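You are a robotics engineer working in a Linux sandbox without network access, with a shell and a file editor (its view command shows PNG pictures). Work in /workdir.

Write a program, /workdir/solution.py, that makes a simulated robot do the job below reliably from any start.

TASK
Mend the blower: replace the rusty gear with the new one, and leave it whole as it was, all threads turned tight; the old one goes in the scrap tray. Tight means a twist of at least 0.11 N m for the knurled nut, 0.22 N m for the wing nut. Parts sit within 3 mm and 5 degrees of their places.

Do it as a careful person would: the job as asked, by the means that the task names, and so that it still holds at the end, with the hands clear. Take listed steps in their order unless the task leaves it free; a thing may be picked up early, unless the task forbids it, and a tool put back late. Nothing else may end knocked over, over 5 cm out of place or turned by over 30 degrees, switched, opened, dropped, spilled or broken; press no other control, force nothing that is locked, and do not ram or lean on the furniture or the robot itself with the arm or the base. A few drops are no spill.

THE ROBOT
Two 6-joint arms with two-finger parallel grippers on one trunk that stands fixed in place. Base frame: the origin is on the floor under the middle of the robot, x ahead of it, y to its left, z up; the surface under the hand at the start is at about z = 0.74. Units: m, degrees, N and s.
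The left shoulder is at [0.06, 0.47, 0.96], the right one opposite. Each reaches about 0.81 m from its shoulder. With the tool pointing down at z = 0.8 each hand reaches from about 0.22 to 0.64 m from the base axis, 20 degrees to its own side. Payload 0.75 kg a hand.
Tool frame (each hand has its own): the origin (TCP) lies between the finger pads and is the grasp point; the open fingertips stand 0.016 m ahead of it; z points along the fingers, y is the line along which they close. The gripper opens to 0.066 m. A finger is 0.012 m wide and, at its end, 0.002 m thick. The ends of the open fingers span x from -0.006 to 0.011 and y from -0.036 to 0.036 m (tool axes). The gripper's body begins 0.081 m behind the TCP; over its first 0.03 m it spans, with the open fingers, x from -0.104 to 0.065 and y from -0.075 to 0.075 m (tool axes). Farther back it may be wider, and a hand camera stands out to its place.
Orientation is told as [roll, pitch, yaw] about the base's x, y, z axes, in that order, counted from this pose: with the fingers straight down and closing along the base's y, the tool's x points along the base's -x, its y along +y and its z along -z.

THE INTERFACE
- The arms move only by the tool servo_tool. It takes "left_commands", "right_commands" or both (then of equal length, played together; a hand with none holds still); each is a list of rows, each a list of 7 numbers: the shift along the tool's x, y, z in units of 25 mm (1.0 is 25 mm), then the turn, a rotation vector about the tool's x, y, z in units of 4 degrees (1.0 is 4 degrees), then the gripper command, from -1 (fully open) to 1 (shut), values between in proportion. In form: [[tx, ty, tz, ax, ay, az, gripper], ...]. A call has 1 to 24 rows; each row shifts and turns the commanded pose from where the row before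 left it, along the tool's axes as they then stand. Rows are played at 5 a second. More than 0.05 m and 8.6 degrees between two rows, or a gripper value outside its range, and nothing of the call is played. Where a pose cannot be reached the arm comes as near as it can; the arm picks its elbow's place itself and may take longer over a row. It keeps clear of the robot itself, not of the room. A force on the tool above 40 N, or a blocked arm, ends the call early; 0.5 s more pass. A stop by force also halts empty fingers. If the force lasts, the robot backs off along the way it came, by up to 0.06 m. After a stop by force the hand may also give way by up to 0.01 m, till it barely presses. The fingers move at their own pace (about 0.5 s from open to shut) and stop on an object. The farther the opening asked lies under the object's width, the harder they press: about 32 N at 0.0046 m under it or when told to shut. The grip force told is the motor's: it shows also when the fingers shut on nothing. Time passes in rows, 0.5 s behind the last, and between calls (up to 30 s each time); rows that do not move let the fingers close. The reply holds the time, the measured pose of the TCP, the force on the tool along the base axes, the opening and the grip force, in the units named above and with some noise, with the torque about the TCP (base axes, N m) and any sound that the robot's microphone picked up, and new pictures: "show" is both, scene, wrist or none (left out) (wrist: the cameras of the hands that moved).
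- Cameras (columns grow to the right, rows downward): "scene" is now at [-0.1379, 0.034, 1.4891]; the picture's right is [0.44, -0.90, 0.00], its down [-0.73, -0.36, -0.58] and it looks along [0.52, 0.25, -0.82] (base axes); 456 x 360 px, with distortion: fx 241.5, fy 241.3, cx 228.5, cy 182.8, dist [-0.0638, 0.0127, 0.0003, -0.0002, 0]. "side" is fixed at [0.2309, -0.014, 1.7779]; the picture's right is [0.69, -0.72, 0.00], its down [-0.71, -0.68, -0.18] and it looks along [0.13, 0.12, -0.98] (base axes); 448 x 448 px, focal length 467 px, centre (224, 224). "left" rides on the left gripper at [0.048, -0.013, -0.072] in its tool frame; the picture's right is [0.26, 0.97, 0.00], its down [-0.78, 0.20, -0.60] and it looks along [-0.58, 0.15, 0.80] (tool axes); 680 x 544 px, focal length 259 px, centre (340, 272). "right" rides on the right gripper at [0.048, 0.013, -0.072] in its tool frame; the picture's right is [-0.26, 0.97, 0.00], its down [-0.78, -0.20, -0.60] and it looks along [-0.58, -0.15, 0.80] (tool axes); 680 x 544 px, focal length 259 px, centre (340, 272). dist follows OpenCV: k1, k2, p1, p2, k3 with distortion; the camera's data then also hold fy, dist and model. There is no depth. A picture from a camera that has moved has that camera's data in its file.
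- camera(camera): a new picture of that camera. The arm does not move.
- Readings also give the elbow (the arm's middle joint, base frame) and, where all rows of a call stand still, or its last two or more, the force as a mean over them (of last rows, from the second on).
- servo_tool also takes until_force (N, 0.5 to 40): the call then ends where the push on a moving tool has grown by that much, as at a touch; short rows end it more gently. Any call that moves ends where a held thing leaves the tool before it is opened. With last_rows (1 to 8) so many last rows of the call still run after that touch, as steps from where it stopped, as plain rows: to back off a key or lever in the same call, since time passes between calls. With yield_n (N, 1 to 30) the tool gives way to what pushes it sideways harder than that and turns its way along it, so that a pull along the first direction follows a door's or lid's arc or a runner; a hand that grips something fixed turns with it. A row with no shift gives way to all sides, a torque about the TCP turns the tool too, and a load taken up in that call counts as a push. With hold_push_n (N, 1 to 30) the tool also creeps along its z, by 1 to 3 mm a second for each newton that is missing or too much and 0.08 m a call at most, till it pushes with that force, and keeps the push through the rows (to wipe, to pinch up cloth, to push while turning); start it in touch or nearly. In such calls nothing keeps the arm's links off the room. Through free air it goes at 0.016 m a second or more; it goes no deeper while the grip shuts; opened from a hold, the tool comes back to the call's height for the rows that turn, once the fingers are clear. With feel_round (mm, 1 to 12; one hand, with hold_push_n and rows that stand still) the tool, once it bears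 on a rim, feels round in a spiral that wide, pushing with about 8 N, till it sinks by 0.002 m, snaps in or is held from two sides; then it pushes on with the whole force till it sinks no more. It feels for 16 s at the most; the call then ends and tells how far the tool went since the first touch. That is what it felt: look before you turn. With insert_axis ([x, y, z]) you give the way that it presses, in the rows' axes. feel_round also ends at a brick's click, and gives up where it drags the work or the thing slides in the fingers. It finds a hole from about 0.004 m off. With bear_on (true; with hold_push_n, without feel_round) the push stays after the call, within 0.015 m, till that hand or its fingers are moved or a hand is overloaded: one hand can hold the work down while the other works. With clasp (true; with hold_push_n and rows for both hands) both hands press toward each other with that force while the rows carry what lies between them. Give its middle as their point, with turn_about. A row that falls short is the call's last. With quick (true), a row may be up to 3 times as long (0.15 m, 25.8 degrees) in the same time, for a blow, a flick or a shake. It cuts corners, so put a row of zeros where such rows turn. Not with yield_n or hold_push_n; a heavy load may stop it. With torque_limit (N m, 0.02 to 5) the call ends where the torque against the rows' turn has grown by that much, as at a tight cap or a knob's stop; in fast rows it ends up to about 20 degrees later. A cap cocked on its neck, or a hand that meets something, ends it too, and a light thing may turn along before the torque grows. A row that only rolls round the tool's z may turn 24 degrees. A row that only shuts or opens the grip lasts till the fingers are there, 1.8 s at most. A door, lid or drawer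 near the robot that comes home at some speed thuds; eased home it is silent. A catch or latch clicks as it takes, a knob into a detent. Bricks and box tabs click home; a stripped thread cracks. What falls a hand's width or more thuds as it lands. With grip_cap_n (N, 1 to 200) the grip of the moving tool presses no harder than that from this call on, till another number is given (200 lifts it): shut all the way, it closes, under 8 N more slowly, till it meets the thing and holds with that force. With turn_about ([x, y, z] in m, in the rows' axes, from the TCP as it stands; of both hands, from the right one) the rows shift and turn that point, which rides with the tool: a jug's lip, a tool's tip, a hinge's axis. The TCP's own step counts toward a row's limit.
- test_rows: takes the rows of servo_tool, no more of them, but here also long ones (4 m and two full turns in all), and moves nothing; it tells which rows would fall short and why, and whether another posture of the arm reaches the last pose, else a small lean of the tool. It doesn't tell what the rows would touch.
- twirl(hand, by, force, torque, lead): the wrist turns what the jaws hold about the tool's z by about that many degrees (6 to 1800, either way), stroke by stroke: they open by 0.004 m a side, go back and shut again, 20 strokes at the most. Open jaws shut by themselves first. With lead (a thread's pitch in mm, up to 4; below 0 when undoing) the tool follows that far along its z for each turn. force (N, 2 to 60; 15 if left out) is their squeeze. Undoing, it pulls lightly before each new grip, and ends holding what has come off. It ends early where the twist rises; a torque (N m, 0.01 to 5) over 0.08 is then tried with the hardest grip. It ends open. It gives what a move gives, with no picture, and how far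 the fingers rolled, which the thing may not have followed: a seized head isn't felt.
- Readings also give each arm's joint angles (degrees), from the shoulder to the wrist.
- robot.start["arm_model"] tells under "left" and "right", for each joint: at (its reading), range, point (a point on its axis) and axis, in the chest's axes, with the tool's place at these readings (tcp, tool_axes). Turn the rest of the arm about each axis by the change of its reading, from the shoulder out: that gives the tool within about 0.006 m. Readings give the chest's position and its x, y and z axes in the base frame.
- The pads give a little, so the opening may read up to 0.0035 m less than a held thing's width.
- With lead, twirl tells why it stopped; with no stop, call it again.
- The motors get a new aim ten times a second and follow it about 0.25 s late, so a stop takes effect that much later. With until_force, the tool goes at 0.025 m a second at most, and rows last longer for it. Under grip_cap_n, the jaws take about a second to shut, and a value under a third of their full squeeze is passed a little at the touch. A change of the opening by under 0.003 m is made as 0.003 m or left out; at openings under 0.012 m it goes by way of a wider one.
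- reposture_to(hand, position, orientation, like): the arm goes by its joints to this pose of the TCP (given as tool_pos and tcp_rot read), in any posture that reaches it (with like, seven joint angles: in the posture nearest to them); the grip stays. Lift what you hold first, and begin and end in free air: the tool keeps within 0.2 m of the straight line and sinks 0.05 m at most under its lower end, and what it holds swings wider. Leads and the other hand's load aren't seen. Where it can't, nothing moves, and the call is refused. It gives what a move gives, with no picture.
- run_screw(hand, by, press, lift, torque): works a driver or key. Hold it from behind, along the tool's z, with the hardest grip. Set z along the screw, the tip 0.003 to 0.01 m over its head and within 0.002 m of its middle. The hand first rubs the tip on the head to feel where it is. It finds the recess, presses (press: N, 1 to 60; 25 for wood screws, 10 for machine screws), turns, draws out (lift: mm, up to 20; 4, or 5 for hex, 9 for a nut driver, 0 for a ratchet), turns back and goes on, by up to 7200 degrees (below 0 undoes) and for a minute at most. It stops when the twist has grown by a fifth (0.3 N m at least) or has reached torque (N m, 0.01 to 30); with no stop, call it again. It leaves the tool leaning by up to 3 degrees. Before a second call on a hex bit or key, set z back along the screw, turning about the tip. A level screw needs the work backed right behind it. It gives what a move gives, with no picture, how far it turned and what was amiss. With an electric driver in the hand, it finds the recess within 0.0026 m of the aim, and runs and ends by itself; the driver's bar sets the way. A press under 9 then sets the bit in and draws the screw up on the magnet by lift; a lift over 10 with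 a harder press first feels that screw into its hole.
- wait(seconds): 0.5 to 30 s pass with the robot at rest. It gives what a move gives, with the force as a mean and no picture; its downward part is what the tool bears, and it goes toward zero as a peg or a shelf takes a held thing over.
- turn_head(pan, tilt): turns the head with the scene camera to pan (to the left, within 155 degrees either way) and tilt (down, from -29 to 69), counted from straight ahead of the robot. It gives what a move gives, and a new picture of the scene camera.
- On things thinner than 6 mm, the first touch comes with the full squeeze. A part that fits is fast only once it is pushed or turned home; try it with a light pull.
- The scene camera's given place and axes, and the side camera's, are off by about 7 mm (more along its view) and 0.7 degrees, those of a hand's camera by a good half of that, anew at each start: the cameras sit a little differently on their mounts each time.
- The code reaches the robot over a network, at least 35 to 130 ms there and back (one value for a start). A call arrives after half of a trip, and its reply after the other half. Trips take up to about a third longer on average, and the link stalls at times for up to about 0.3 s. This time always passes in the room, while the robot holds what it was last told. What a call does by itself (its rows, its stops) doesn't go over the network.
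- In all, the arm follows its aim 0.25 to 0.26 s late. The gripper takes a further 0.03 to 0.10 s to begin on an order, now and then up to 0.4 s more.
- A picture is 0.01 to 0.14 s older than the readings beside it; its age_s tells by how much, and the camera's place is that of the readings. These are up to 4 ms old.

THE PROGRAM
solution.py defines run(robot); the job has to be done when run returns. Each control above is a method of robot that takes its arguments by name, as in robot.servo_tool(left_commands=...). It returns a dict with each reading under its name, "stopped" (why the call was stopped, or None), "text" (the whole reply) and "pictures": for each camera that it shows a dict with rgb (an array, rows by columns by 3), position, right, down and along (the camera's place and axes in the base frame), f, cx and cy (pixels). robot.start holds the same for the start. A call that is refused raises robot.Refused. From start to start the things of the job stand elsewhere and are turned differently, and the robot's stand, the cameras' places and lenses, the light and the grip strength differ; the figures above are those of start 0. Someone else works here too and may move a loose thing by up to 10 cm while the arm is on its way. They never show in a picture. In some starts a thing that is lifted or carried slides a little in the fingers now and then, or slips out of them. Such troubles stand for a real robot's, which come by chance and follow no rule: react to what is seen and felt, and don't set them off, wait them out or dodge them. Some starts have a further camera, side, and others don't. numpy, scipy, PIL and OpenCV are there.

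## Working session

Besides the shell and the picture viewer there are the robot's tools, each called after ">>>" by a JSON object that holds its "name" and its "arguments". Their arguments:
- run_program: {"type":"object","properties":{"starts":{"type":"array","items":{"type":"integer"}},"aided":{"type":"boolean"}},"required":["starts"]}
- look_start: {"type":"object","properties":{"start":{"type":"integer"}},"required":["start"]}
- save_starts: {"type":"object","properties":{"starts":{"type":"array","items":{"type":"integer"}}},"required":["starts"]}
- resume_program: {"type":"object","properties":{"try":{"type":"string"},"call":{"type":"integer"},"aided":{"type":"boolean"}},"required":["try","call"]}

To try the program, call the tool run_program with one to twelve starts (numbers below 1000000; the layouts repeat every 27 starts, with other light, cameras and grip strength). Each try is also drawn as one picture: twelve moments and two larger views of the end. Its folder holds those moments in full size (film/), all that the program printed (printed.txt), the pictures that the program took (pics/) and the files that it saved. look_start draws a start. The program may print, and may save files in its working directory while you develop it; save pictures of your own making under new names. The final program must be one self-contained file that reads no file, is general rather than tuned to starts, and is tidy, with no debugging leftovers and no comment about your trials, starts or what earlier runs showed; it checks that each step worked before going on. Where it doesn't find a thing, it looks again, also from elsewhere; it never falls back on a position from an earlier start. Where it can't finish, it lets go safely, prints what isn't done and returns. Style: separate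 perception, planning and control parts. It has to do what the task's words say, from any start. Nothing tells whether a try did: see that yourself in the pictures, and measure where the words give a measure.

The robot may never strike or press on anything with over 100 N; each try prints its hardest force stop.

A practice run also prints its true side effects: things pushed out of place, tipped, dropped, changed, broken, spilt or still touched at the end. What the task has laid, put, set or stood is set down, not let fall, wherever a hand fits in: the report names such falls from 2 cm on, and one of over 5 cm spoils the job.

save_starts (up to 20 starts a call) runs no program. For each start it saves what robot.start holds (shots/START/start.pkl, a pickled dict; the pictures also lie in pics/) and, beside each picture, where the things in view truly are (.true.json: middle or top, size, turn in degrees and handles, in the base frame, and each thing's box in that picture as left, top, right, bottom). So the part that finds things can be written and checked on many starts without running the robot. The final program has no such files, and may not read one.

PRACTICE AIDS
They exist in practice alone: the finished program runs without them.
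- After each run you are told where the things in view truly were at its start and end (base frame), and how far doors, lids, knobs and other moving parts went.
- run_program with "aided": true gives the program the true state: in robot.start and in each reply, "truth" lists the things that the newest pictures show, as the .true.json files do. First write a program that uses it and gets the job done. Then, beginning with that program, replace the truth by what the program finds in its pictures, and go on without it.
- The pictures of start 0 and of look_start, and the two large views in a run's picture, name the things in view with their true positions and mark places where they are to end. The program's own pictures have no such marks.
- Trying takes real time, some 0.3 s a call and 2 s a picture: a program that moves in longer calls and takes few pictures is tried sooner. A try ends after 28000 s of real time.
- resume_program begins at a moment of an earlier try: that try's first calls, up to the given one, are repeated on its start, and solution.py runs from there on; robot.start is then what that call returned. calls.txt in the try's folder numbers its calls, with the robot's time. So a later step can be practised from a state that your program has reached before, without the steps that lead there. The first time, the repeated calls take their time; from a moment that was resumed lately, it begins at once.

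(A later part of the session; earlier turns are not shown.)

View /workdir/out/a.png

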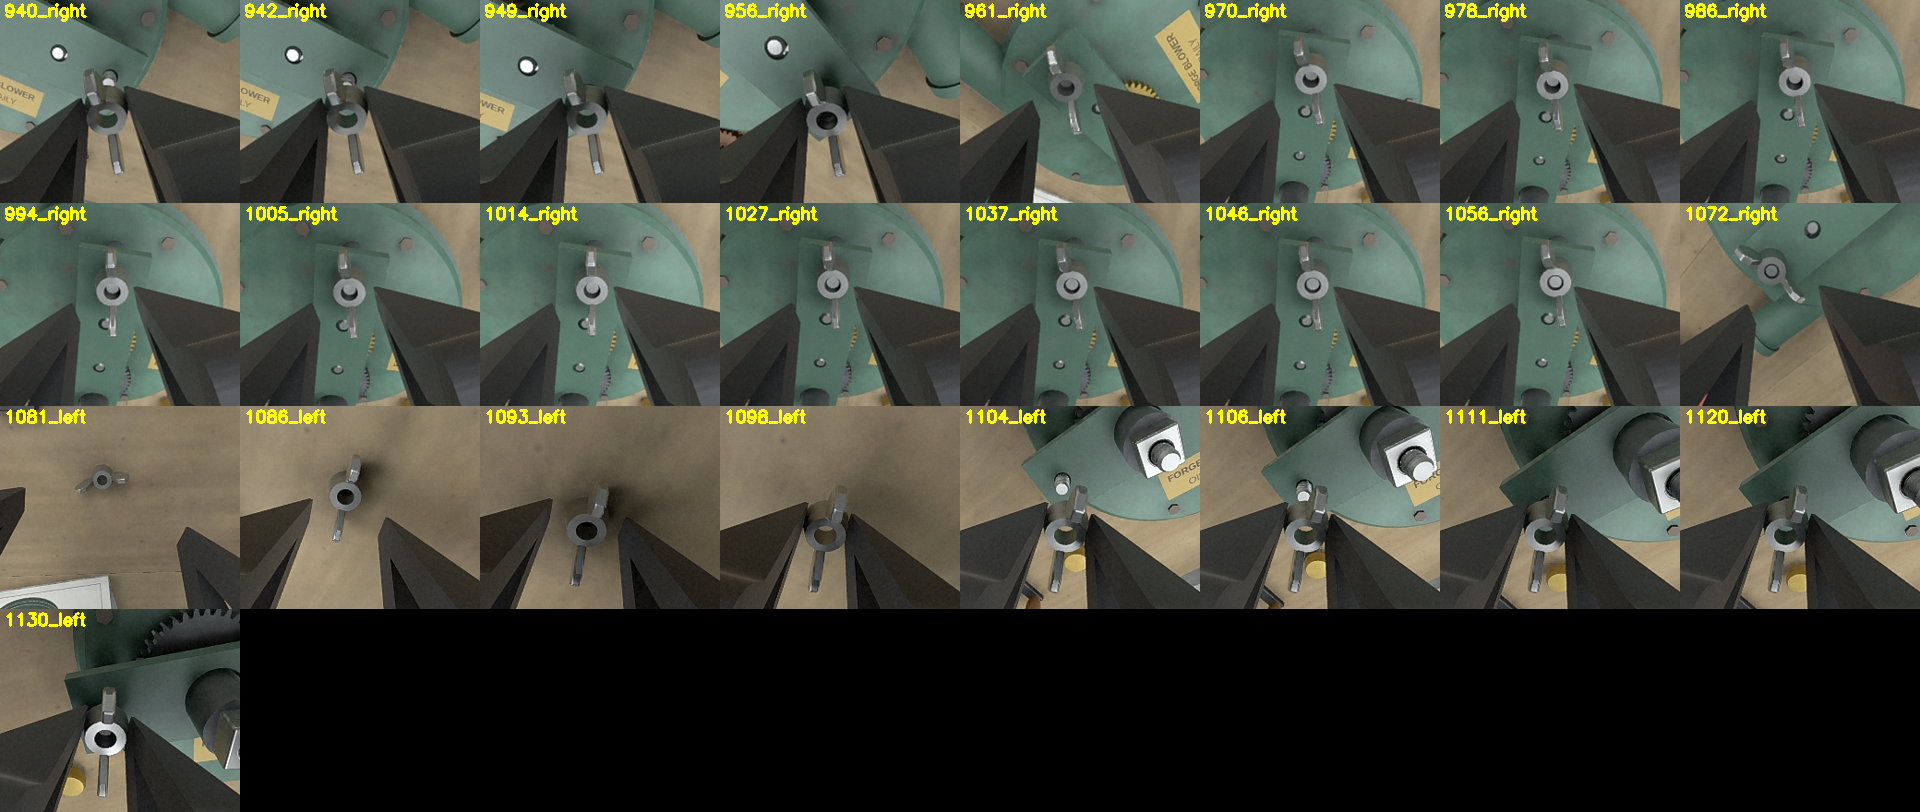

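```bash
cd /workdir; ls; wc -l solution.py src/*; cat tools/mk.sh; diff old/solution_071.py solution.py
```

```text
dev
old
out
pics
runs
shots
solution.py
src
start0
tools
  2439 solution.py
   112 src/00_head.py
   131 src/10_shape.py
   137 src/15_parts.py
   272 src/20_percept.py
   159 src/30_kin.py
   361 src/35_world.py
   228 src/40_plan.py
   217 src/50_control.py
   514 src/55_skills.py
   168 src/57_nuts.py
   140 src/60_job.py
  4878 total
#!/bin/bash
cd /workdir; cat src/*.py "$@" > solution.py; python -c "import ast;ast.parse(open('solution.py').read())"; wc -l solution.py
826c826,827
<     A part is tipped while it may lie in another way than upright; its rests are the turns that lead to such ways."""
---
>     A part is tipped while it may lie in another way than upright; its rests are the turns that lead to such ways.
>     Of a plain strip, only the holes tell which way round it lies and how far along its length."""
828c829,830
<     def __init__(self, name, shape, grip=None, seat=None, gates=(), period=0, teeth=0, tight=0.0, rests=(), holds=()):
---
>     def __init__(self, name, shape, grip=None, seat=None, gates=(), period=0, teeth=0, tight=0.0, rests=(), holds=(),
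>                  plain=False):
832c834
<         self.unwound, self.width = 0.0, 0.0
---
>         self.plain, self.unwound, self.width = plain, 0.0, 0.0
871c873
<                        [POST_TOP, SQUARE_TOP, HUB_TOP, STUD_TOP, PIN_TOP], 360,
---
>                        [POST_TOP, SQUARE_TOP, HUB_TOP, STUD_TOP, PIN_TOP], 360, plain=True,
971c973
<     def best_fit(self, part, guesses, shift, angle):
---
>     def best_fit(self, part, guesses, shift, angle, holes=0.0):
978c980
<         if fit.length < 25 or min(fit.support, colour) < 0.25 or fit.support + colour < 0.85:
---
>         if fit.length < 25 or min(fit.support, colour) < 0.25 or fit.support + colour < 0.85 or fit.holes < holes:
1016c1018,1020
<         found = self.sight(part, (2, 2, 2.5), (0.6, 0.6, 4), (reach, reach, 4), turns)
---
>         guesses = self.guesses(part, (reach, reach, 4), turns)
>         guesses += [guess @ upright(0, 0, 0, 180) for guess in guesses if part.plain]
>         found = self.best_fit(part, guesses, (2, 2, 2.5), (0.6, 0.6, 4), 0.7 * part.plain)
1885c1889,1890
<         """Finds a loose part. While it is tipped or hemmed in, it is moved and set down as upright as the hand can lean."""
---
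>         """Finds a loose part. While it is tipped or hemmed in, it is moved and set down as upright as the hand can lean.
>         False if it lies where the fingers cannot take it."""
1891,1893c1896
<                 if part.tipped:
<                     raise Trouble(f'the {part.name} lies where the fingers cannot take it')
<                 return
---
>                 return not part.tipped
1902c1905,1906
<             self.stand_up(part, arm)
---
>             if not self.stand_up(part, arm):
>                 raise Trouble(f'the {part.name} lies where the fingers cannot take it')
2117c2121
<         """Looks for a fallen part, first on its pins from several sides; anywhere else it is stood up."""
---
>         """Looks for a fallen part, first on its pins from several sides; anywhere else it is stood up, if it can be."""
2292a2297
>                 nut.unwound = 0.0
2308,2315c2313,2324
<         self.parts = parts = self.fitter.parts
<         stack = [parts[key] for key in ('knurl', 'crank', 'inner', 'outer', 'bridge', 'wheel')]
<         self.steps = [('find the blower', self.fitter.survey)]
<         self.steps += [(f'take off the {part.name}', partial(self.strip, part)) for part in stack + [parts['rusty']]]
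<         self.steps += [(f'put on the {part.name}', partial(self.fasten if part.tight else self.build, part))
<                        for part in [parts['new']] + stack[::-1]]
<         self.steps += [('check the crank', self.check_crank), ('put the rusty gear in the scrap tray', self.scrap),
<                        ('clear the hands', self.fitter.go_home)]
---
>         self.parts = self.fitter.parts
> 
>     def plan(self):
>         """The steps, each with its name."""
>         stack = [self.parts[key] for key in ('knurl', 'crank', 'inner', 'outer', 'bridge', 'wheel')]
>         steps = [('find the blower', self.fitter.survey)]
>         steps += [(f'take off the {part.name}', partial(self.strip, part)) for part in stack + [self.parts['rusty']]]
>         steps += [('see that nothing lies on the housing', self.clear_housing)]
>         steps += [(f'put on the {part.name}', partial(self.fasten if part.tight else self.build, part))
>                   for part in [self.parts['new']] + stack[::-1]]
>         return steps + [('check the crank', self.check_crank), ('put the rusty gear in the scrap tray', self.scrap),
>                         ('clear the hands', self.fitter.go_home)]
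2330a2340,2350
>     def strays(self):
>         """The parts that have fallen onto the housing and still lie there."""
>         return [part for part in self.parts.values() if part.tipped and not part.holder and part.place is not None
>                 and ground(part.place[:3, 3], self.fitter.housing) > TABLE_TOP]
> 
>     def clear_housing(self):
>         for part in self.strays():
>             self.fitter.stand_up(part, self.arm_for(part))
>         if strays := self.strays():
>             raise Trouble(f'the {strays[0].name} still lies on the housing')
> 
2399a2420,2428
>     def work_through(self, steps):
>         """Does the steps in their order, and gives the names of those that are left undone."""
>         for index, (name, step) in enumerate(steps):
>             if not self.attempt(step):
>                 self.give_up()
>                 return [name for name, _ in steps[index:]]
>             print(f'Done: {name}.')
>         return []
> 
2401,2405c2430,2435
<         while self.steps and self.attempt(self.steps[0][1]):
<             print(f'Done: {self.steps.pop(0)[0]}.')
<         if self.steps:
<             self.give_up()
<             print('Not done: ' + '; '.join(name for name, _ in self.steps) + '.')
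---
>         undone = self.work_through(self.plan())
>         if undone and self.strays():
>             print('Taking the blower apart again to get at a fallen part.')
>             undone = self.work_through(self.plan())
>         if undone:
>             print(f'Not done: {"; ".join(undone)}.')
```

```bash
cd /workdir; cat src/60_job.py; cat tools/replay.py; sed -n 1,140p src/35_world.py
```

```text
# ======================================================================================
# The job
# ======================================================================================

class Job:
    """The steps in their order. Each one starts from whatever state an earlier attempt has left."""

    ATTEMPTS = 14

    def __init__(self, robot):
        self.robot, self.fitter = robot, NutFitter(robot)
        self.parts = self.fitter.parts

    def plan(self):
        """The steps, each with its name."""
        stack = [self.parts[key] for key in ('knurl', 'crank', 'inner', 'outer', 'bridge', 'wheel')]
        steps = [('find the blower', self.fitter.survey)]
        steps += [(f'take off the {part.name}', partial(self.strip, part)) for part in stack + [self.parts['rusty']]]
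        steps += [('see that nothing lies on the housing', self.clear_housing)]
        steps += [(f'put on the {part.name}', partial(self.fasten if part.tight else self.build, part))
                  for part in [self.parts['new']] + stack[::-1]]
        return steps + [('check the crank', self.check_crank), ('put the rusty gear in the scrap tray', self.scrap),
                        ('clear the hands', self.fitter.go_home)]

    def arm_for(self, part):
        return choose_arm(self.fitter.arms, self.fitter.housing, part)

    def strip(self, part):
        fitter, tray = self.fitter, self.parts['tray']
        if not part.mounted:
            return
        fitter.use(self.arm_for(part))
        if part.tight:
            fitter.unscrew(part)
        else:
            fitter.take_off(part)
        fitter.park(self.arm_for(tray) if part is self.parts['rusty'] else None)

    def strays(self):
        """The parts that have fallen onto the housing and still lie there."""
        return [part for part in self.parts.values() if part.tipped and not part.holder and part.place is not None
                and ground(part.place[:3, 3], self.fitter.housing) > TABLE_TOP]

    def clear_housing(self):
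        for part in self.strays():
            self.fitter.stand_up(part, self.arm_for(part))
        if strays := self.strays():
            raise Trouble(f'the {strays[0].name} still lies on the housing')

    def seated(self, part):
        """Whether a part was last seen well within the distance and the angle allowed from its seat."""
        miss, droop = difference(part.place, part.seat), 0.25 * tilt_of(part.place)
        miss[2] = max(abs(miss[2]) - droop, 0)
        return part.mounted and norm(miss[:3]) < 2.6 and (part.period < 360 or abs(miss[5]) < 3.5)

    def build(self, part):
        fitter, arm = self.fitter, self.arm_for(part)
        if part.mounted and not self.seated(part):
            fitter.use(arm)
            fitter.take_off(part)
            fitter.park()
        if not part.mounted:
            fitting_turn = fitter.square_turn(arm) if part is self.parts['crank'] else 0.0
            fitter.fetch(part, arm)
            fitter.put_on(part, fitting_turn)
        if not self.seated(part):
            raise Trouble(f'the {part.name} is not on its seat')

    def fasten(self, nut):
        fitter, arm = self.fitter, self.arm_for(nut)
        if nut.mounted:
            fitter.use(arm)
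            fitter.free_if_loose(nut)
        if not nut.mounted:
            fitter.fetch(nut, arm)
            fitter.start_nut(nut)
        fitter.screw_down(nut)

    def check_crank(self):
        """Sees to it that the crank points the way it did."""
        fitter, crank = self.fitter, self.parts['crank']
        fitter.use(self.arm_for(crank))
        for _ in range(3):
            if abs(angle := fitter.crank_turn()) < 3:
                return
            fitter.turn_crank(-angle)
        raise Trouble('the crank does not point the way it did')

    def scrap(self):
        fitter, gear, tray = self.fitter, self.parts['rusty'], self.parts['tray']
        fitter.locate(tray, self.arm_for(tray))
        if not lies_in_tray(gear, tray):
            fitter.fetch(gear, fitter.arm, 24)
            if not fitter.find(tray):
                raise Trouble('the scrap tray is gone')
            fitter.set_down(choose_yaw(fitter.arm, gear, raised(tray.place, TRAY_FLOOR), fitter.obstacles()))
        if not (fitter.look_closely(tray, 14) and lies_in_tray(gear, tray) and fitter.look().sight_loose(gear)):
            raise Trouble('the rusty gear is not in the scrap tray')

    def attempt(self, step):
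        """Tries a step until it works. False if it does not."""
        for attempt in range(self.ATTEMPTS):
            try:
                if attempt:
                    self.fitter.recover()
                step()
                return True
            except (Trouble, self.robot.Refused, ValueError) as trouble:
                print(f'Trouble: {trouble}.')
        return False

    def give_up(self):
        """Sets down what the hand holds and withdraws it."""
        self.fitter.fallen = None
        if self.fitter.arm:
            self.attempt(self.fitter.recover)
            self.attempt(self.fitter.go_home)

    def work_through(self, steps):
        """Does the steps in their order, and gives the names of those that are left undone."""
        for index, (name, step) in enumerate(steps):
            if not self.attempt(step):
                self.give_up()
                return [name for name, _ in steps[index:]]
            print(f'Done: {name}.')
        return []

    def run(self):
        undone = self.work_through(self.plan())
        if undone and self.strays():
            print('Taking the blower apart again to get at a fallen part.')
            undone = self.work_through(self.plan())
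        if undone:
            print(f'Not done: {"; ".join(undone)}.')


def run(robot):
    Job(robot).run()
"""Offline views from a log."""
from offl import *
import v as V
class Logged(View):
    tool=base=housing=None
    def __init__(s,e):
        s.picture=V.picture(ns,e); s.tool,s.base,s.housing,s.opening=e['tool'],e['base'],e['housing'],e['opening']; s.arm='arm'; s.P=P=job_parts(); s.parts=list(P.values())
        for k,p in P.items():
            if k not in e['parts']: p.place=None; p.mounted=False; continue
            p.tipped=k in e['tipped']; p.holder='arm' if k in e['held'] else None
            h=inverse(s.housing)@e['parts'][k]
            p.mounted=p.holder is None and p.seat is not None and norm((h-p.seat)[:2,3])<6 and h[2,3]>45
            p.place=inverse(s.carrier(p))@e['parts'][k]
def log(run): return pickle.load(open(sorted(glob.glob(f'/workdir/runs/{run}'))[0]+'/log.pkl','rb'))
def true(e,name):
    t=e['truth']; t=t if isinstance(t,list) else t['things']
    return [x for x in t if x['name'] in name]


# How high on a part's axis the tool's origin goes, the opening that holds it, and the opening to come with.
Grip = namedtuple('Grip', 'z width gap')

# A place at which a fallen part can be pinched: a point in it, the line along which the jaws close, and the opening.
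Hold = namedtuple('Hold', 'point line width')


class Part:
    """A thing of the job. Its place is in the tool's frame while held, in the housing's while mounted,
    and else in the base frame; None until it has been seen. Its gates are the heights at which it meets a
    pin on its way down to its seat, and it looks the same after a turn by its period (0: by any angle).
    A nut has the twist (N m) that counts as tight, and the angle by which it has been unwound.
    A part is tipped while it may lie in another way than upright; its rests are the turns that lead to such ways.
    Of a plain strip, only the holes tell which way round it lies and how far along its length."""

    def __init__(self, name, shape, grip=None, seat=None, gates=(), period=0, teeth=0, tight=0.0, rests=(), holds=(),
                 plain=False):
        self.name, self.shapes, self.grip, self.seat, self.gates = name, [shape(False), shape(True)], grip, seat, gates
        self.period, self.teeth, self.tight, self.rests, self.holds = period, teeth, tight, [(0, 0, 0), *rests], holds
        self.place, self.mounted, self.holder, self.tipped = seat, seat is not None, None, False
        self.plain, self.unwound, self.width = plain, 0.0, 0.0
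        self.radius = np.linalg.norm(self.shape.corners[:, :2], axis=1).max()
        self.middle = (self.shape.corners.min(axis=0) + self.shape.corners.max(axis=0)) / 2

    @property
    def shape(self):
        return self.shapes[int(self.tipped)]

    def frame(self, calibration):
        """Its pose in the base frame."""
        if self.holder:
            return self.holder.tool @ self.place
        return calibration.housing @ self.place if self.mounted else self.place

    def resting(self, rotation):
        """Its pose, so turned, on level ground with its middle over the origin."""
        return pose((*-(rotation @ self.middle)[:2], -(self.shape.corners @ rotation[2]).min()), rotation)

    def lying(self, point, step):
        """For each way in which it may rest, its poses at a point of the ground, at turns so far apart."""
        for rest in self.rests if self.tipped else self.rests[:1]:
            period = 360 if rest[0] % 180 or rest[1] else self.period if self.period > 90 else 1
            yield [upright(*point, yaw) @ self.resting(turn(rest))
                   for yaw in range(0, period, step * (1 if self.period >= 180 and not self.tight else 2))]


def job_parts():
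    along_x, along_y, along_z = np.eye(3)
    gear = dict(grip=Grip(38, 15, 30), seat=upright(GEAR_X, 0, 52), gates=[PIN_TOP], teeth=36,
                rests=[(16, 0, 0), (105, 0, 0), (127, 0, 0), (180, 0, 0)],
                holds=[Hold((0, 0, 27), along_y, 15), Hold((0, 0, 4), along_y, 56.5)])
    parts = {
        'knurl': Part('knurled nut', knurled_nut_shape, Grip(19, 28.7, 52), upright(POST_X, 0, 131), [POST_TOP],
                      tight=0.11, rests=[(90, 0, 0), (180, 0, 0)], holds=[Hold((0, 0, 8.5), along_y, 29)]),
        'crank': Part('crank', crank_shape, Grip(18, 31.4, 42), upright(POST_X, 0, HUB_TOP, -90), [POST_TOP, SQUARE_TOP],
                      360, rests=[(87, 0, 0), (-87, 0, 0), (0, 206, 0)],
                      holds=[Hold((0, 0, 7), along_y, 31.4), Hold((35, 0, 4), along_y, 15), Hold((35, 0, 4), along_z, 7.8),
                             Hold((CRANK_LENGTH, 0, 42), along_x, 22), Hold((CRANK_LENGTH, 0, 42), along_y, 22)]),
        'bridge': Part('gear bridge', bridge_shape, Grip(17.3, 37.4, 54), upright(BRIDGE_X, 0, 86),
                       [POST_TOP, SQUARE_TOP, HUB_TOP, STUD_TOP, PIN_TOP], 360, plain=True,
                       rests=[(90, 0, 0), (0, 16, 0), (0, -16, 0)],
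                       holds=[Hold((x, 0, 4), line, width) for x in (0, -20, 20, -45, 45)
                              for line, width in ((along_y, 37.4), (along_z, 8))]),
        'wheel': Part('crank wheel', wheel_shape, Grip(62, 23.4, 40), upright(POST_X, 0, 62), [POST_TOP], 90, 40,
                      rests=[(14, 0, 0), (108, 0, 0), (180, 0, 0)],
                      holds=[Hold((0, 0, 50), along_y, 23.4), Hold((0, 0, 32), along_y, 23.4)]),
        'rusty': Part('rusty gear', partial(gear_shape, 'rust'), **gear),
        'new': Part('new gear', partial(gear_shape, 'brass'), **gear),
        'tray': Part('scrap tray', tray_shape, period=180),
    }
    for key, x in zip(('inner', 'outer'), STUD_XS):
        parts[key] = Part(f'{key} wing nut', wing_nut_shape, Grip(19.5, 16.7, 30), upright(x, 0, 94), [STUD_TOP], 180,
                          tight=0.22, rests=[(16, 0, 0), (101, 0, 0), (114, 0, 0)],
                          holds=[Hold((0, 0, 8), along_y, 16.7), Hold((0, 0, 18.5), along_x, 44)])
    parts['new'].place, parts['new'].mounted = None, False
    return parts


class View:
    """A hand camera's picture, with the poses (in the camera's frame) at which things should appear."""

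    def __init__(self, arm, picture, parts):
        self.arm, self.picture, self.parts = arm, picture, parts
        self.joints, self.opening, self.calibration = arm.joints, arm.opening, arm.calibration

    @property
    def tool(self):
        return inverse(self.calibration.mount)

    @property
    def base(self):
        return self.tool @ inverse(self.calibration.tool(self.joints))

    @property
    def housing(self):
        return self.base @ self.calibration.housing

    def carrier(self, part):
        return self.tool if part.holder else self.housing if part.mounted else self.base

    def carried(self):
        fingers = [(FINGER_SCREENS[side], self.tool @ pose((0, side * self.opening / 2, 0))) for side in (-1, 1)]
        return fingers + [(part.shape, self.tool @ part.place) for part in self.parts if part.holder is self.arm]

    def around(self, but=None):
        """Everything that is known, but for one part."""
        resting = [(part.shape, self.carrier(part) @ part.place) for part in self.parts
                   if not part.holder and part.place is not None]
        return [(shape, frame) for shape, frame in [(HOUSING, self.housing)] + resting + self.carried()
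                if but is None or shape is not but.shape]

    def sight_fingers(self):
        """Learns how the camera sits on the gripper."""
        told = inverse(self.calibration.told_mount)
        _, guess = best_match(self.picture, [(finger_outline(self.opening, 0.35), np.eye(4))], [], [told],
                              lattice((12, 12, 14), 1), 70)
        fit = fit_shape(self.picture, finger_outline(self.opening), guess, spread(4, 0.3),
                        [(BACKDROP, np.eye(4))], centre=told)
        if fit.support > 0.85:
            self.calibration.saw_fingers(fit)
        return fit.support > 0.85

    def fit_housing(self, doubt):
        expected, covariance = self.calibration.expect_housing(self.joints, doubt)
        riders = [(part.shape, part.place) for part in self.parts if part.mounted]
        guess, error = expected, math.sqrt(np.trace(covariance[:3, :3]))
        if error > 8:
            swing, reach = (48, (130, 130, 0)) if doubt > 30 else (16, (60, 60, 24))
            _, guess = best_match(self.picture, [(HOUSING, np.eye(4))] + riders, self.carried(),
                                  [expected @ upright(0, 0, 0, yaw) for yaw in range(-swing, swing + 1, 4)],
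                                  lattice(reach, 3) @ expected[:3, :3].T)
        spans = (8, 6, 4, 3, 2.5, 2) if error > 2 else (4, 2.5, 2)
        return fit_shape(self.picture, HOUSING, guess, np.linalg.inv(4 * covariance), self.carried(), riders,
                         spans, expected)

    def sight_housing(self):
        """Learns from the housing's edges where it and the camera are, allowing that it may have been moved."""
        self.calibration.moved_to(self.joints)
```

```bash
cd /workdir; sed -n 140,361p src/35_world.py
```

```text
        self.calibration.moved_to(self.joints)
        best, best_doubt = None, None
        for doubt in (0.1, 3, 15, 50):
            fit = self.fit_housing(doubt)
            if best is None or fit.support > best.support + 0.06:
                best, best_doubt = fit, doubt
            if best.support > 0.76:
                break
        if best.support > 0.62:
            self.calibration.saw_housing(self.joints, best, best_doubt)
        return best.support > 0.62

    def fit_part(self, part, guess, prior):
        overhangs = part.holder is not None or part.mounted and part.period == 360
        others = self.around(part) + [(BACKDROP, np.eye(4))] * overhangs
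        phases = np.array([0, -120, 120]) / part.teeth if part.teeth else [0]
        return max((fit_shape(self.picture, part.shape, guess @ upright(0, 0, 0, phase), prior, others, spans=(5, 3, 2, 2))
                    for phase in phases), key=lambda fit: fit.length)

    def match(self, part, frames, shifts):
        return best_match(self.picture, [(part.shape, np.eye(4))], self.around(part), frames, shifts)

    def best_fit(self, part, guesses, shift, angle, holes=0.0):
        """Fits a part from each guess, with shift and angle as the errors to expect; a change of tilt counts against a fit.
        If the best one is good, the part takes its place. Gives the share of the edges that were found then, and else 0."""
        before = inverse(self.carrier(part) @ part.place)
        fit = max((self.fit_part(part, guess, spread(shift, angle, guess)) for guess in guesses),
                  key=lambda fit: fit.length * fit.support * math.exp(-tilt_of(before @ fit.pose) / 40))
        colour = self.match(part, [fit.pose], np.zeros((1, 3)))[0]
        if fit.length < 25 or min(fit.support, colour) < 0.25 or fit.support + colour < 0.85 or fit.holes < holes:
            return 0.0
        part.place = inverse(self.carrier(part)) @ fit.pose
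        if part.period == 90 and not part.holder:
            pitch = 360 / part.teeth
            part.place = part.place @ upright(0, 0, 0, pitch * round(square_angle(self.picture, fit.pose) / pitch))
        return fit.support

    def guesses(self, part, reach, turns):
        """Where a part should appear, and where its colours match best within reach and at the turns (in its own axes)."""
        guesses = [self.carrier(part) @ part.place]
        if any(reach) or len(turns) > 1:
            pivot = pose((0, 0, part.grip.z - 10)) if part.grip else np.eye(4)
            frames = [guesses[0] @ pivot @ pose(rotation=turn(vector)) @ inverse(pivot) for vector in turns]
            matched = self.match(part, frames, lattice(reach, max(1.0, max(reach) / 16)) @ guesses[0][:3, :3].T)[1]
            guesses += [matched @ pose(slide) for slide in lattice((reach[0] * (part.period == 360), 0, 0), 4)]
        return guesses

    def sight(self, part, shift, angle, reach=(0, 0, 0), turns=((0, 0, 0),)):
        return self.best_fit(part, self.guesses(part, reach, turns), shift, angle)

    def sight_held(self, part):
        """Learns how a part sits in the fingers, also after it has slid or swung."""
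        place, pads, usual = part.place, pose((3, 0, 12)), 0.5 if part.teeth else 0.7
        if self.sight(part, 1.5, 2.5) > usual:
            return True
        part.place = place
        guesses = [self.tool @ pads @ pose((slide, 0, 0), turn((0, angle, 0))) @ inverse(pads) @ place
                   for angle in range(-28, 29, 4) for slide in (0, -4, 4)]
        spins = [(0, 0, angle) for angle in range(-40, 41, 5) if part.period == 180]
        guesses += self.guesses(part, (8, 8, 8), [place[1, :3] * angle for angle in range(-60, 61, 5)] + spins)
        if self.best_fit(part, guesses, 1.5, 2.5) > usual - 0.25:
            return True
        part.place = place
        return False

    def sight_loose(self, part, reach=14):
        turns = [(0, 0, angle) for angle in (range(-12, 13, 3) if part.period > 90 else [0])]
        guesses = self.guesses(part, (reach, reach, 4), turns)
        guesses += [guess @ upright(0, 0, 0, 180) for guess in guesses if part.plain]
        found = self.best_fit(part, guesses, (2, 2, 2.5), (0.6, 0.6, 4), 0.7 * part.plain)
        if found:
            part.place = upright(*part.place[:3, 3], yaw_of(part.place))
        return found

    def sight_on_pins(self, part):
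        """Looks for a fallen part at each height at which it may have come to rest on its pins. If seen, it is mounted."""
        last, tipped, (x, _, seat) = part.place, part.tipped, part.seat[:3, 3]
        pin, yaw = POST_X if part.period == 360 else x, yaw_of(last) - yaw_of(self.calibration.housing)
        part.place, part.mounted, part.tipped = upright(x, 0, seat, yaw), True, False
        angles = range(-90, 90, 5) if part.period >= 180 else [0]
        tilts = (0, -7, 7) if part.period == 360 else [0]
        guesses = [self.match(part, [self.housing @ upright(pin, 0, height, yaw + angle) @ pose(rotation=turn((0, tilt, 0)))
                                     @ pose((x - pin, 0, 0)) for angle, tilt in product(angles, tilts)],
                              lattice((0, 0, 3), 1.5) @ self.housing[:3, :3].T)[1]
                   for height in (seat, seat + 7, *part.gates[1:])]
        if not self.best_fit(part, guesses, (0.5, 0.5, 2), 3):
            part.place, part.mounted, part.tipped = last, False, tipped
        return part.mounted

    def search(self, part, centre, reach, allowed):
        """Looks all over the ground round a place, where that is allowed (a test on points). The part takes the
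        best match's place if that is good."""
        base, centre = self.base, np.r_[centre[:2], TABLE_TOP]
        points = centre + lattice((reach, reach, 0), np.clip(part.radius / 7, 3, 5))
        points[:, 2] = ground(points, self.calibration.housing)
        points = points[allowed(points)]
        if not len(points):
            return False
        self.picture.blank(self.around(part), 0.25 * part.tipped)
        breadth, height = np.median(np.ptp(part.shape.corners, axis=0)) + 25, inverse(base)[2, 3] - TABLE_TOP - HOUSING_TOP
        self.picture.blank_wide(int(self.picture.focal[0] * breadth / height))
        score, frame = best_match(self.picture, [(part.shape, np.eye(4))], [],
                                  [base @ frame for frames in part.lying(centre, 15) for frame in frames],
                                  (points - centre) @ base[:3, :3].T, 30)
        self.picture.unblank()
        if score > 0.3:
            part.place = inverse(base) @ frame
        return score > 0.3


def ground(points, housing):
    """The height of what lies under points: the blower's housing or the table."""
    return TABLE_TOP + HOUSING_TOP * (np.linalg.norm(points[..., :2] - housing[:2, 3], axis=-1) < 103)


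class Recogniser:
    """Makes out from two views how a tipped part lies. A match is a score with a pose in the base frame."""

    def __init__(self, views, part):
        self.part, self.views = part, [(view, view.base) for view in views]
        for view in views:
            view.picture.blank(view.around(part), 0.25)

    def match(self, frame, shifts):
        scores = np.zeros(len(shifts))
        for view, base in self.views:
            sample = stencil(view.picture, [(self.part.shape, base @ frame)], view.carried(), 26)
            scores += stencil_scores(view.picture, *sample, shifts @ base[:3, :3].T) / len(self.views)
        return scores.max(), pose(frame[:3, 3] + shifts[scores.argmax()], frame[:3, :3])

    def rough_matches(self, point):
        """The best match for each way of resting, and the best one that is turned well away from it."""
        reach = 28 if self.part.period == 360 else 18
        shifts = np.vstack([lattice((reach, reach, 0), reach / 6) + UP * height for height in (0, 9, 18)])
        for frames in self.part.lying(point, 10):
            matches = sorted((self.match(frame, shifts) for frame in frames), key=lambda match: -match[0])
            yield matches[0]
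            yield from [match for match in matches if abs(difference(match[1], matches[0][1])[5]) > 60][:1]

    def tumble(self, match):
        """Turns the part this way and that while its colours match better."""
        middle, shifts = pose(self.part.middle), lattice((3, 3, 3), 1.5)
        for angle in (14, 10, 6):
            for axis in np.eye(6)[3:]:
                frames = [nudged(match[1] @ middle, axis * sense * angle) @ inverse(middle) for sense in (-1, 1)]
                match = max([match] + [self.match(frame, shifts) for frame in frames], key=lambda other: other[0])
        return match

    def fit(self, frame):
        """Fits the edges in each view in turn. Gives a score, the pose, and whether both edges and colours bear it out."""
        covariance, fits = np.linalg.inv(spread(3, 8)), []
        for view, base in 2 * self.views:
            both, guess = np.kron(np.eye(2), base[:3, :3]), base @ frame
            prior = np.linalg.inv(both @ covariance @ both.T)
            if len(fits) < 2:
                guess = fit_shape(view.picture, self.part.shape, guess, prior, view.around(self.part), spans=(7, 5, 4)).pose
            fits.append(view.fit_part(self.part, guess, prior))
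            frame = inverse(base) @ fits[-1].pose
            covariance = both.T @ np.linalg.inv(fits[-1].information + 0.3 * prior) @ both + np.eye(6)
        support, length, holes = np.mean([(fit.support, fit.length, fit.holes) for fit in fits[2:]], axis=0)
        colour = self.match(frame, lattice((1, 1, 1), 1))[0]
        return support * math.sqrt(length) * colour * (1 + holes), frame, min(support, colour) > 0.3

    def recognise(self, point):
        """If the part is made out near this point of the ground, it takes that place; if it stands, it is not tipped."""
        matches = list(self.rough_matches(point))
        least = 0.6 * max(score for score, _ in matches)
        matches = [self.match(frame, lattice((3, 3, 4.5), 1.5)) for score, frame in matches if score >= least]
        fits = [self.fit(frame) for match in matches for _, frame in (match, self.tumble(match))]
        _, frame, good = max(fits, key=lambda fit: fit[0], default=(0, None, False))
        if not good:
            return False
        self.part.tipped = tilt_of(frame) > 10 or frame[2, 3] > TABLE_TOP + 6
        self.part.place = frame if self.part.tipped else upright(*frame[:3, 3], yaw_of(frame))
        return True


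def spot(picture, bodies, period, step, known=()):
    """A rough pose on the table of these bodies, from the head camera, apart from known ones; None if not seen."""
    camera = inverse(picture.told)
    picture.blank([(shape, camera @ frame) for shape, frame in known])
    frames = [camera @ upright(420, 0, TABLE_TOP, yaw) for yaw in range(0, period or 1, 12)]
    score, frame = best_match(picture, bodies, [], frames, lattice((250, 650, 0), step) @ camera[:3, :3].T)
    return picture.told @ frame if score > 0.3 else None


class TableMap:
    """Where the table has been seen to be bare, and where the standing leaflet covers it."""

    STEP, CORNER = 10.0, np.array([150.0, -800.0])

    def __init__(self):
        self.bare, self.leaflet = np.zeros((2, 70, 161), bool)
        self.points = at_height(np.argwhere(~self.bare) * self.STEP + self.CORNER, TABLE_TOP)

    def update(self, view):
        ahead = apply(view.base, self.points)
        pixels = view.picture.project(ahead)
        seen = (ahead[:, 2] > 20) & view.picture.inside(pixels, 3) & (pixels[:, 1] < 0.75 * len(view.picture.rgb))
        seen[seen] = np.isinf(cast(view.around(), np.zeros(3), unit(ahead[seen]))[0])
        seen = cv2.erode(seen.reshape(self.bare.shape).astype(np.uint8), np.ones((3, 3))) > 0
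        for cells, material, least in ((self.bare, 'table', 0.25), (self.leaflet, 'paper', 0.6)):
            likeness = view.picture.shows(MATERIAL[material], ahead).reshape(cells.shape).astype(np.float32)
            cells[seen] = cv2.medianBlur(likeness, 3)[seen] > least

    def leaflet_points(self):
        return np.vstack([self.points[self.leaflet.ravel()] + UP * height for height in (80, 160)])

    def cells(self, points):
        index = ((points[..., :2] - self.CORNER) / self.STEP).round().astype(int)
        return tuple(np.moveaxis(np.clip(index, 0, np.array(self.bare.shape) - 1), -1, 0))

    def surrounds(self, points, radius):
        """Whether points lie on the bare table, or in a gap of it that is within this radius."""
        beyond = distance_transform_edt(~self.bare) * self.STEP > radius
        return distance_transform_edt(~beyond)[self.cells(points)] * self.STEP > radius - self.STEP

    def room(self, obstacles):
        """For each cell, the distance to the nearest obstacle point or unknown ground."""
        free = np.pad(self.bare[1:-1, 1:-1], 1)
        free[self.cells(obstacles)] = False
        return distance_transform_edt(free) * self.STEP
```

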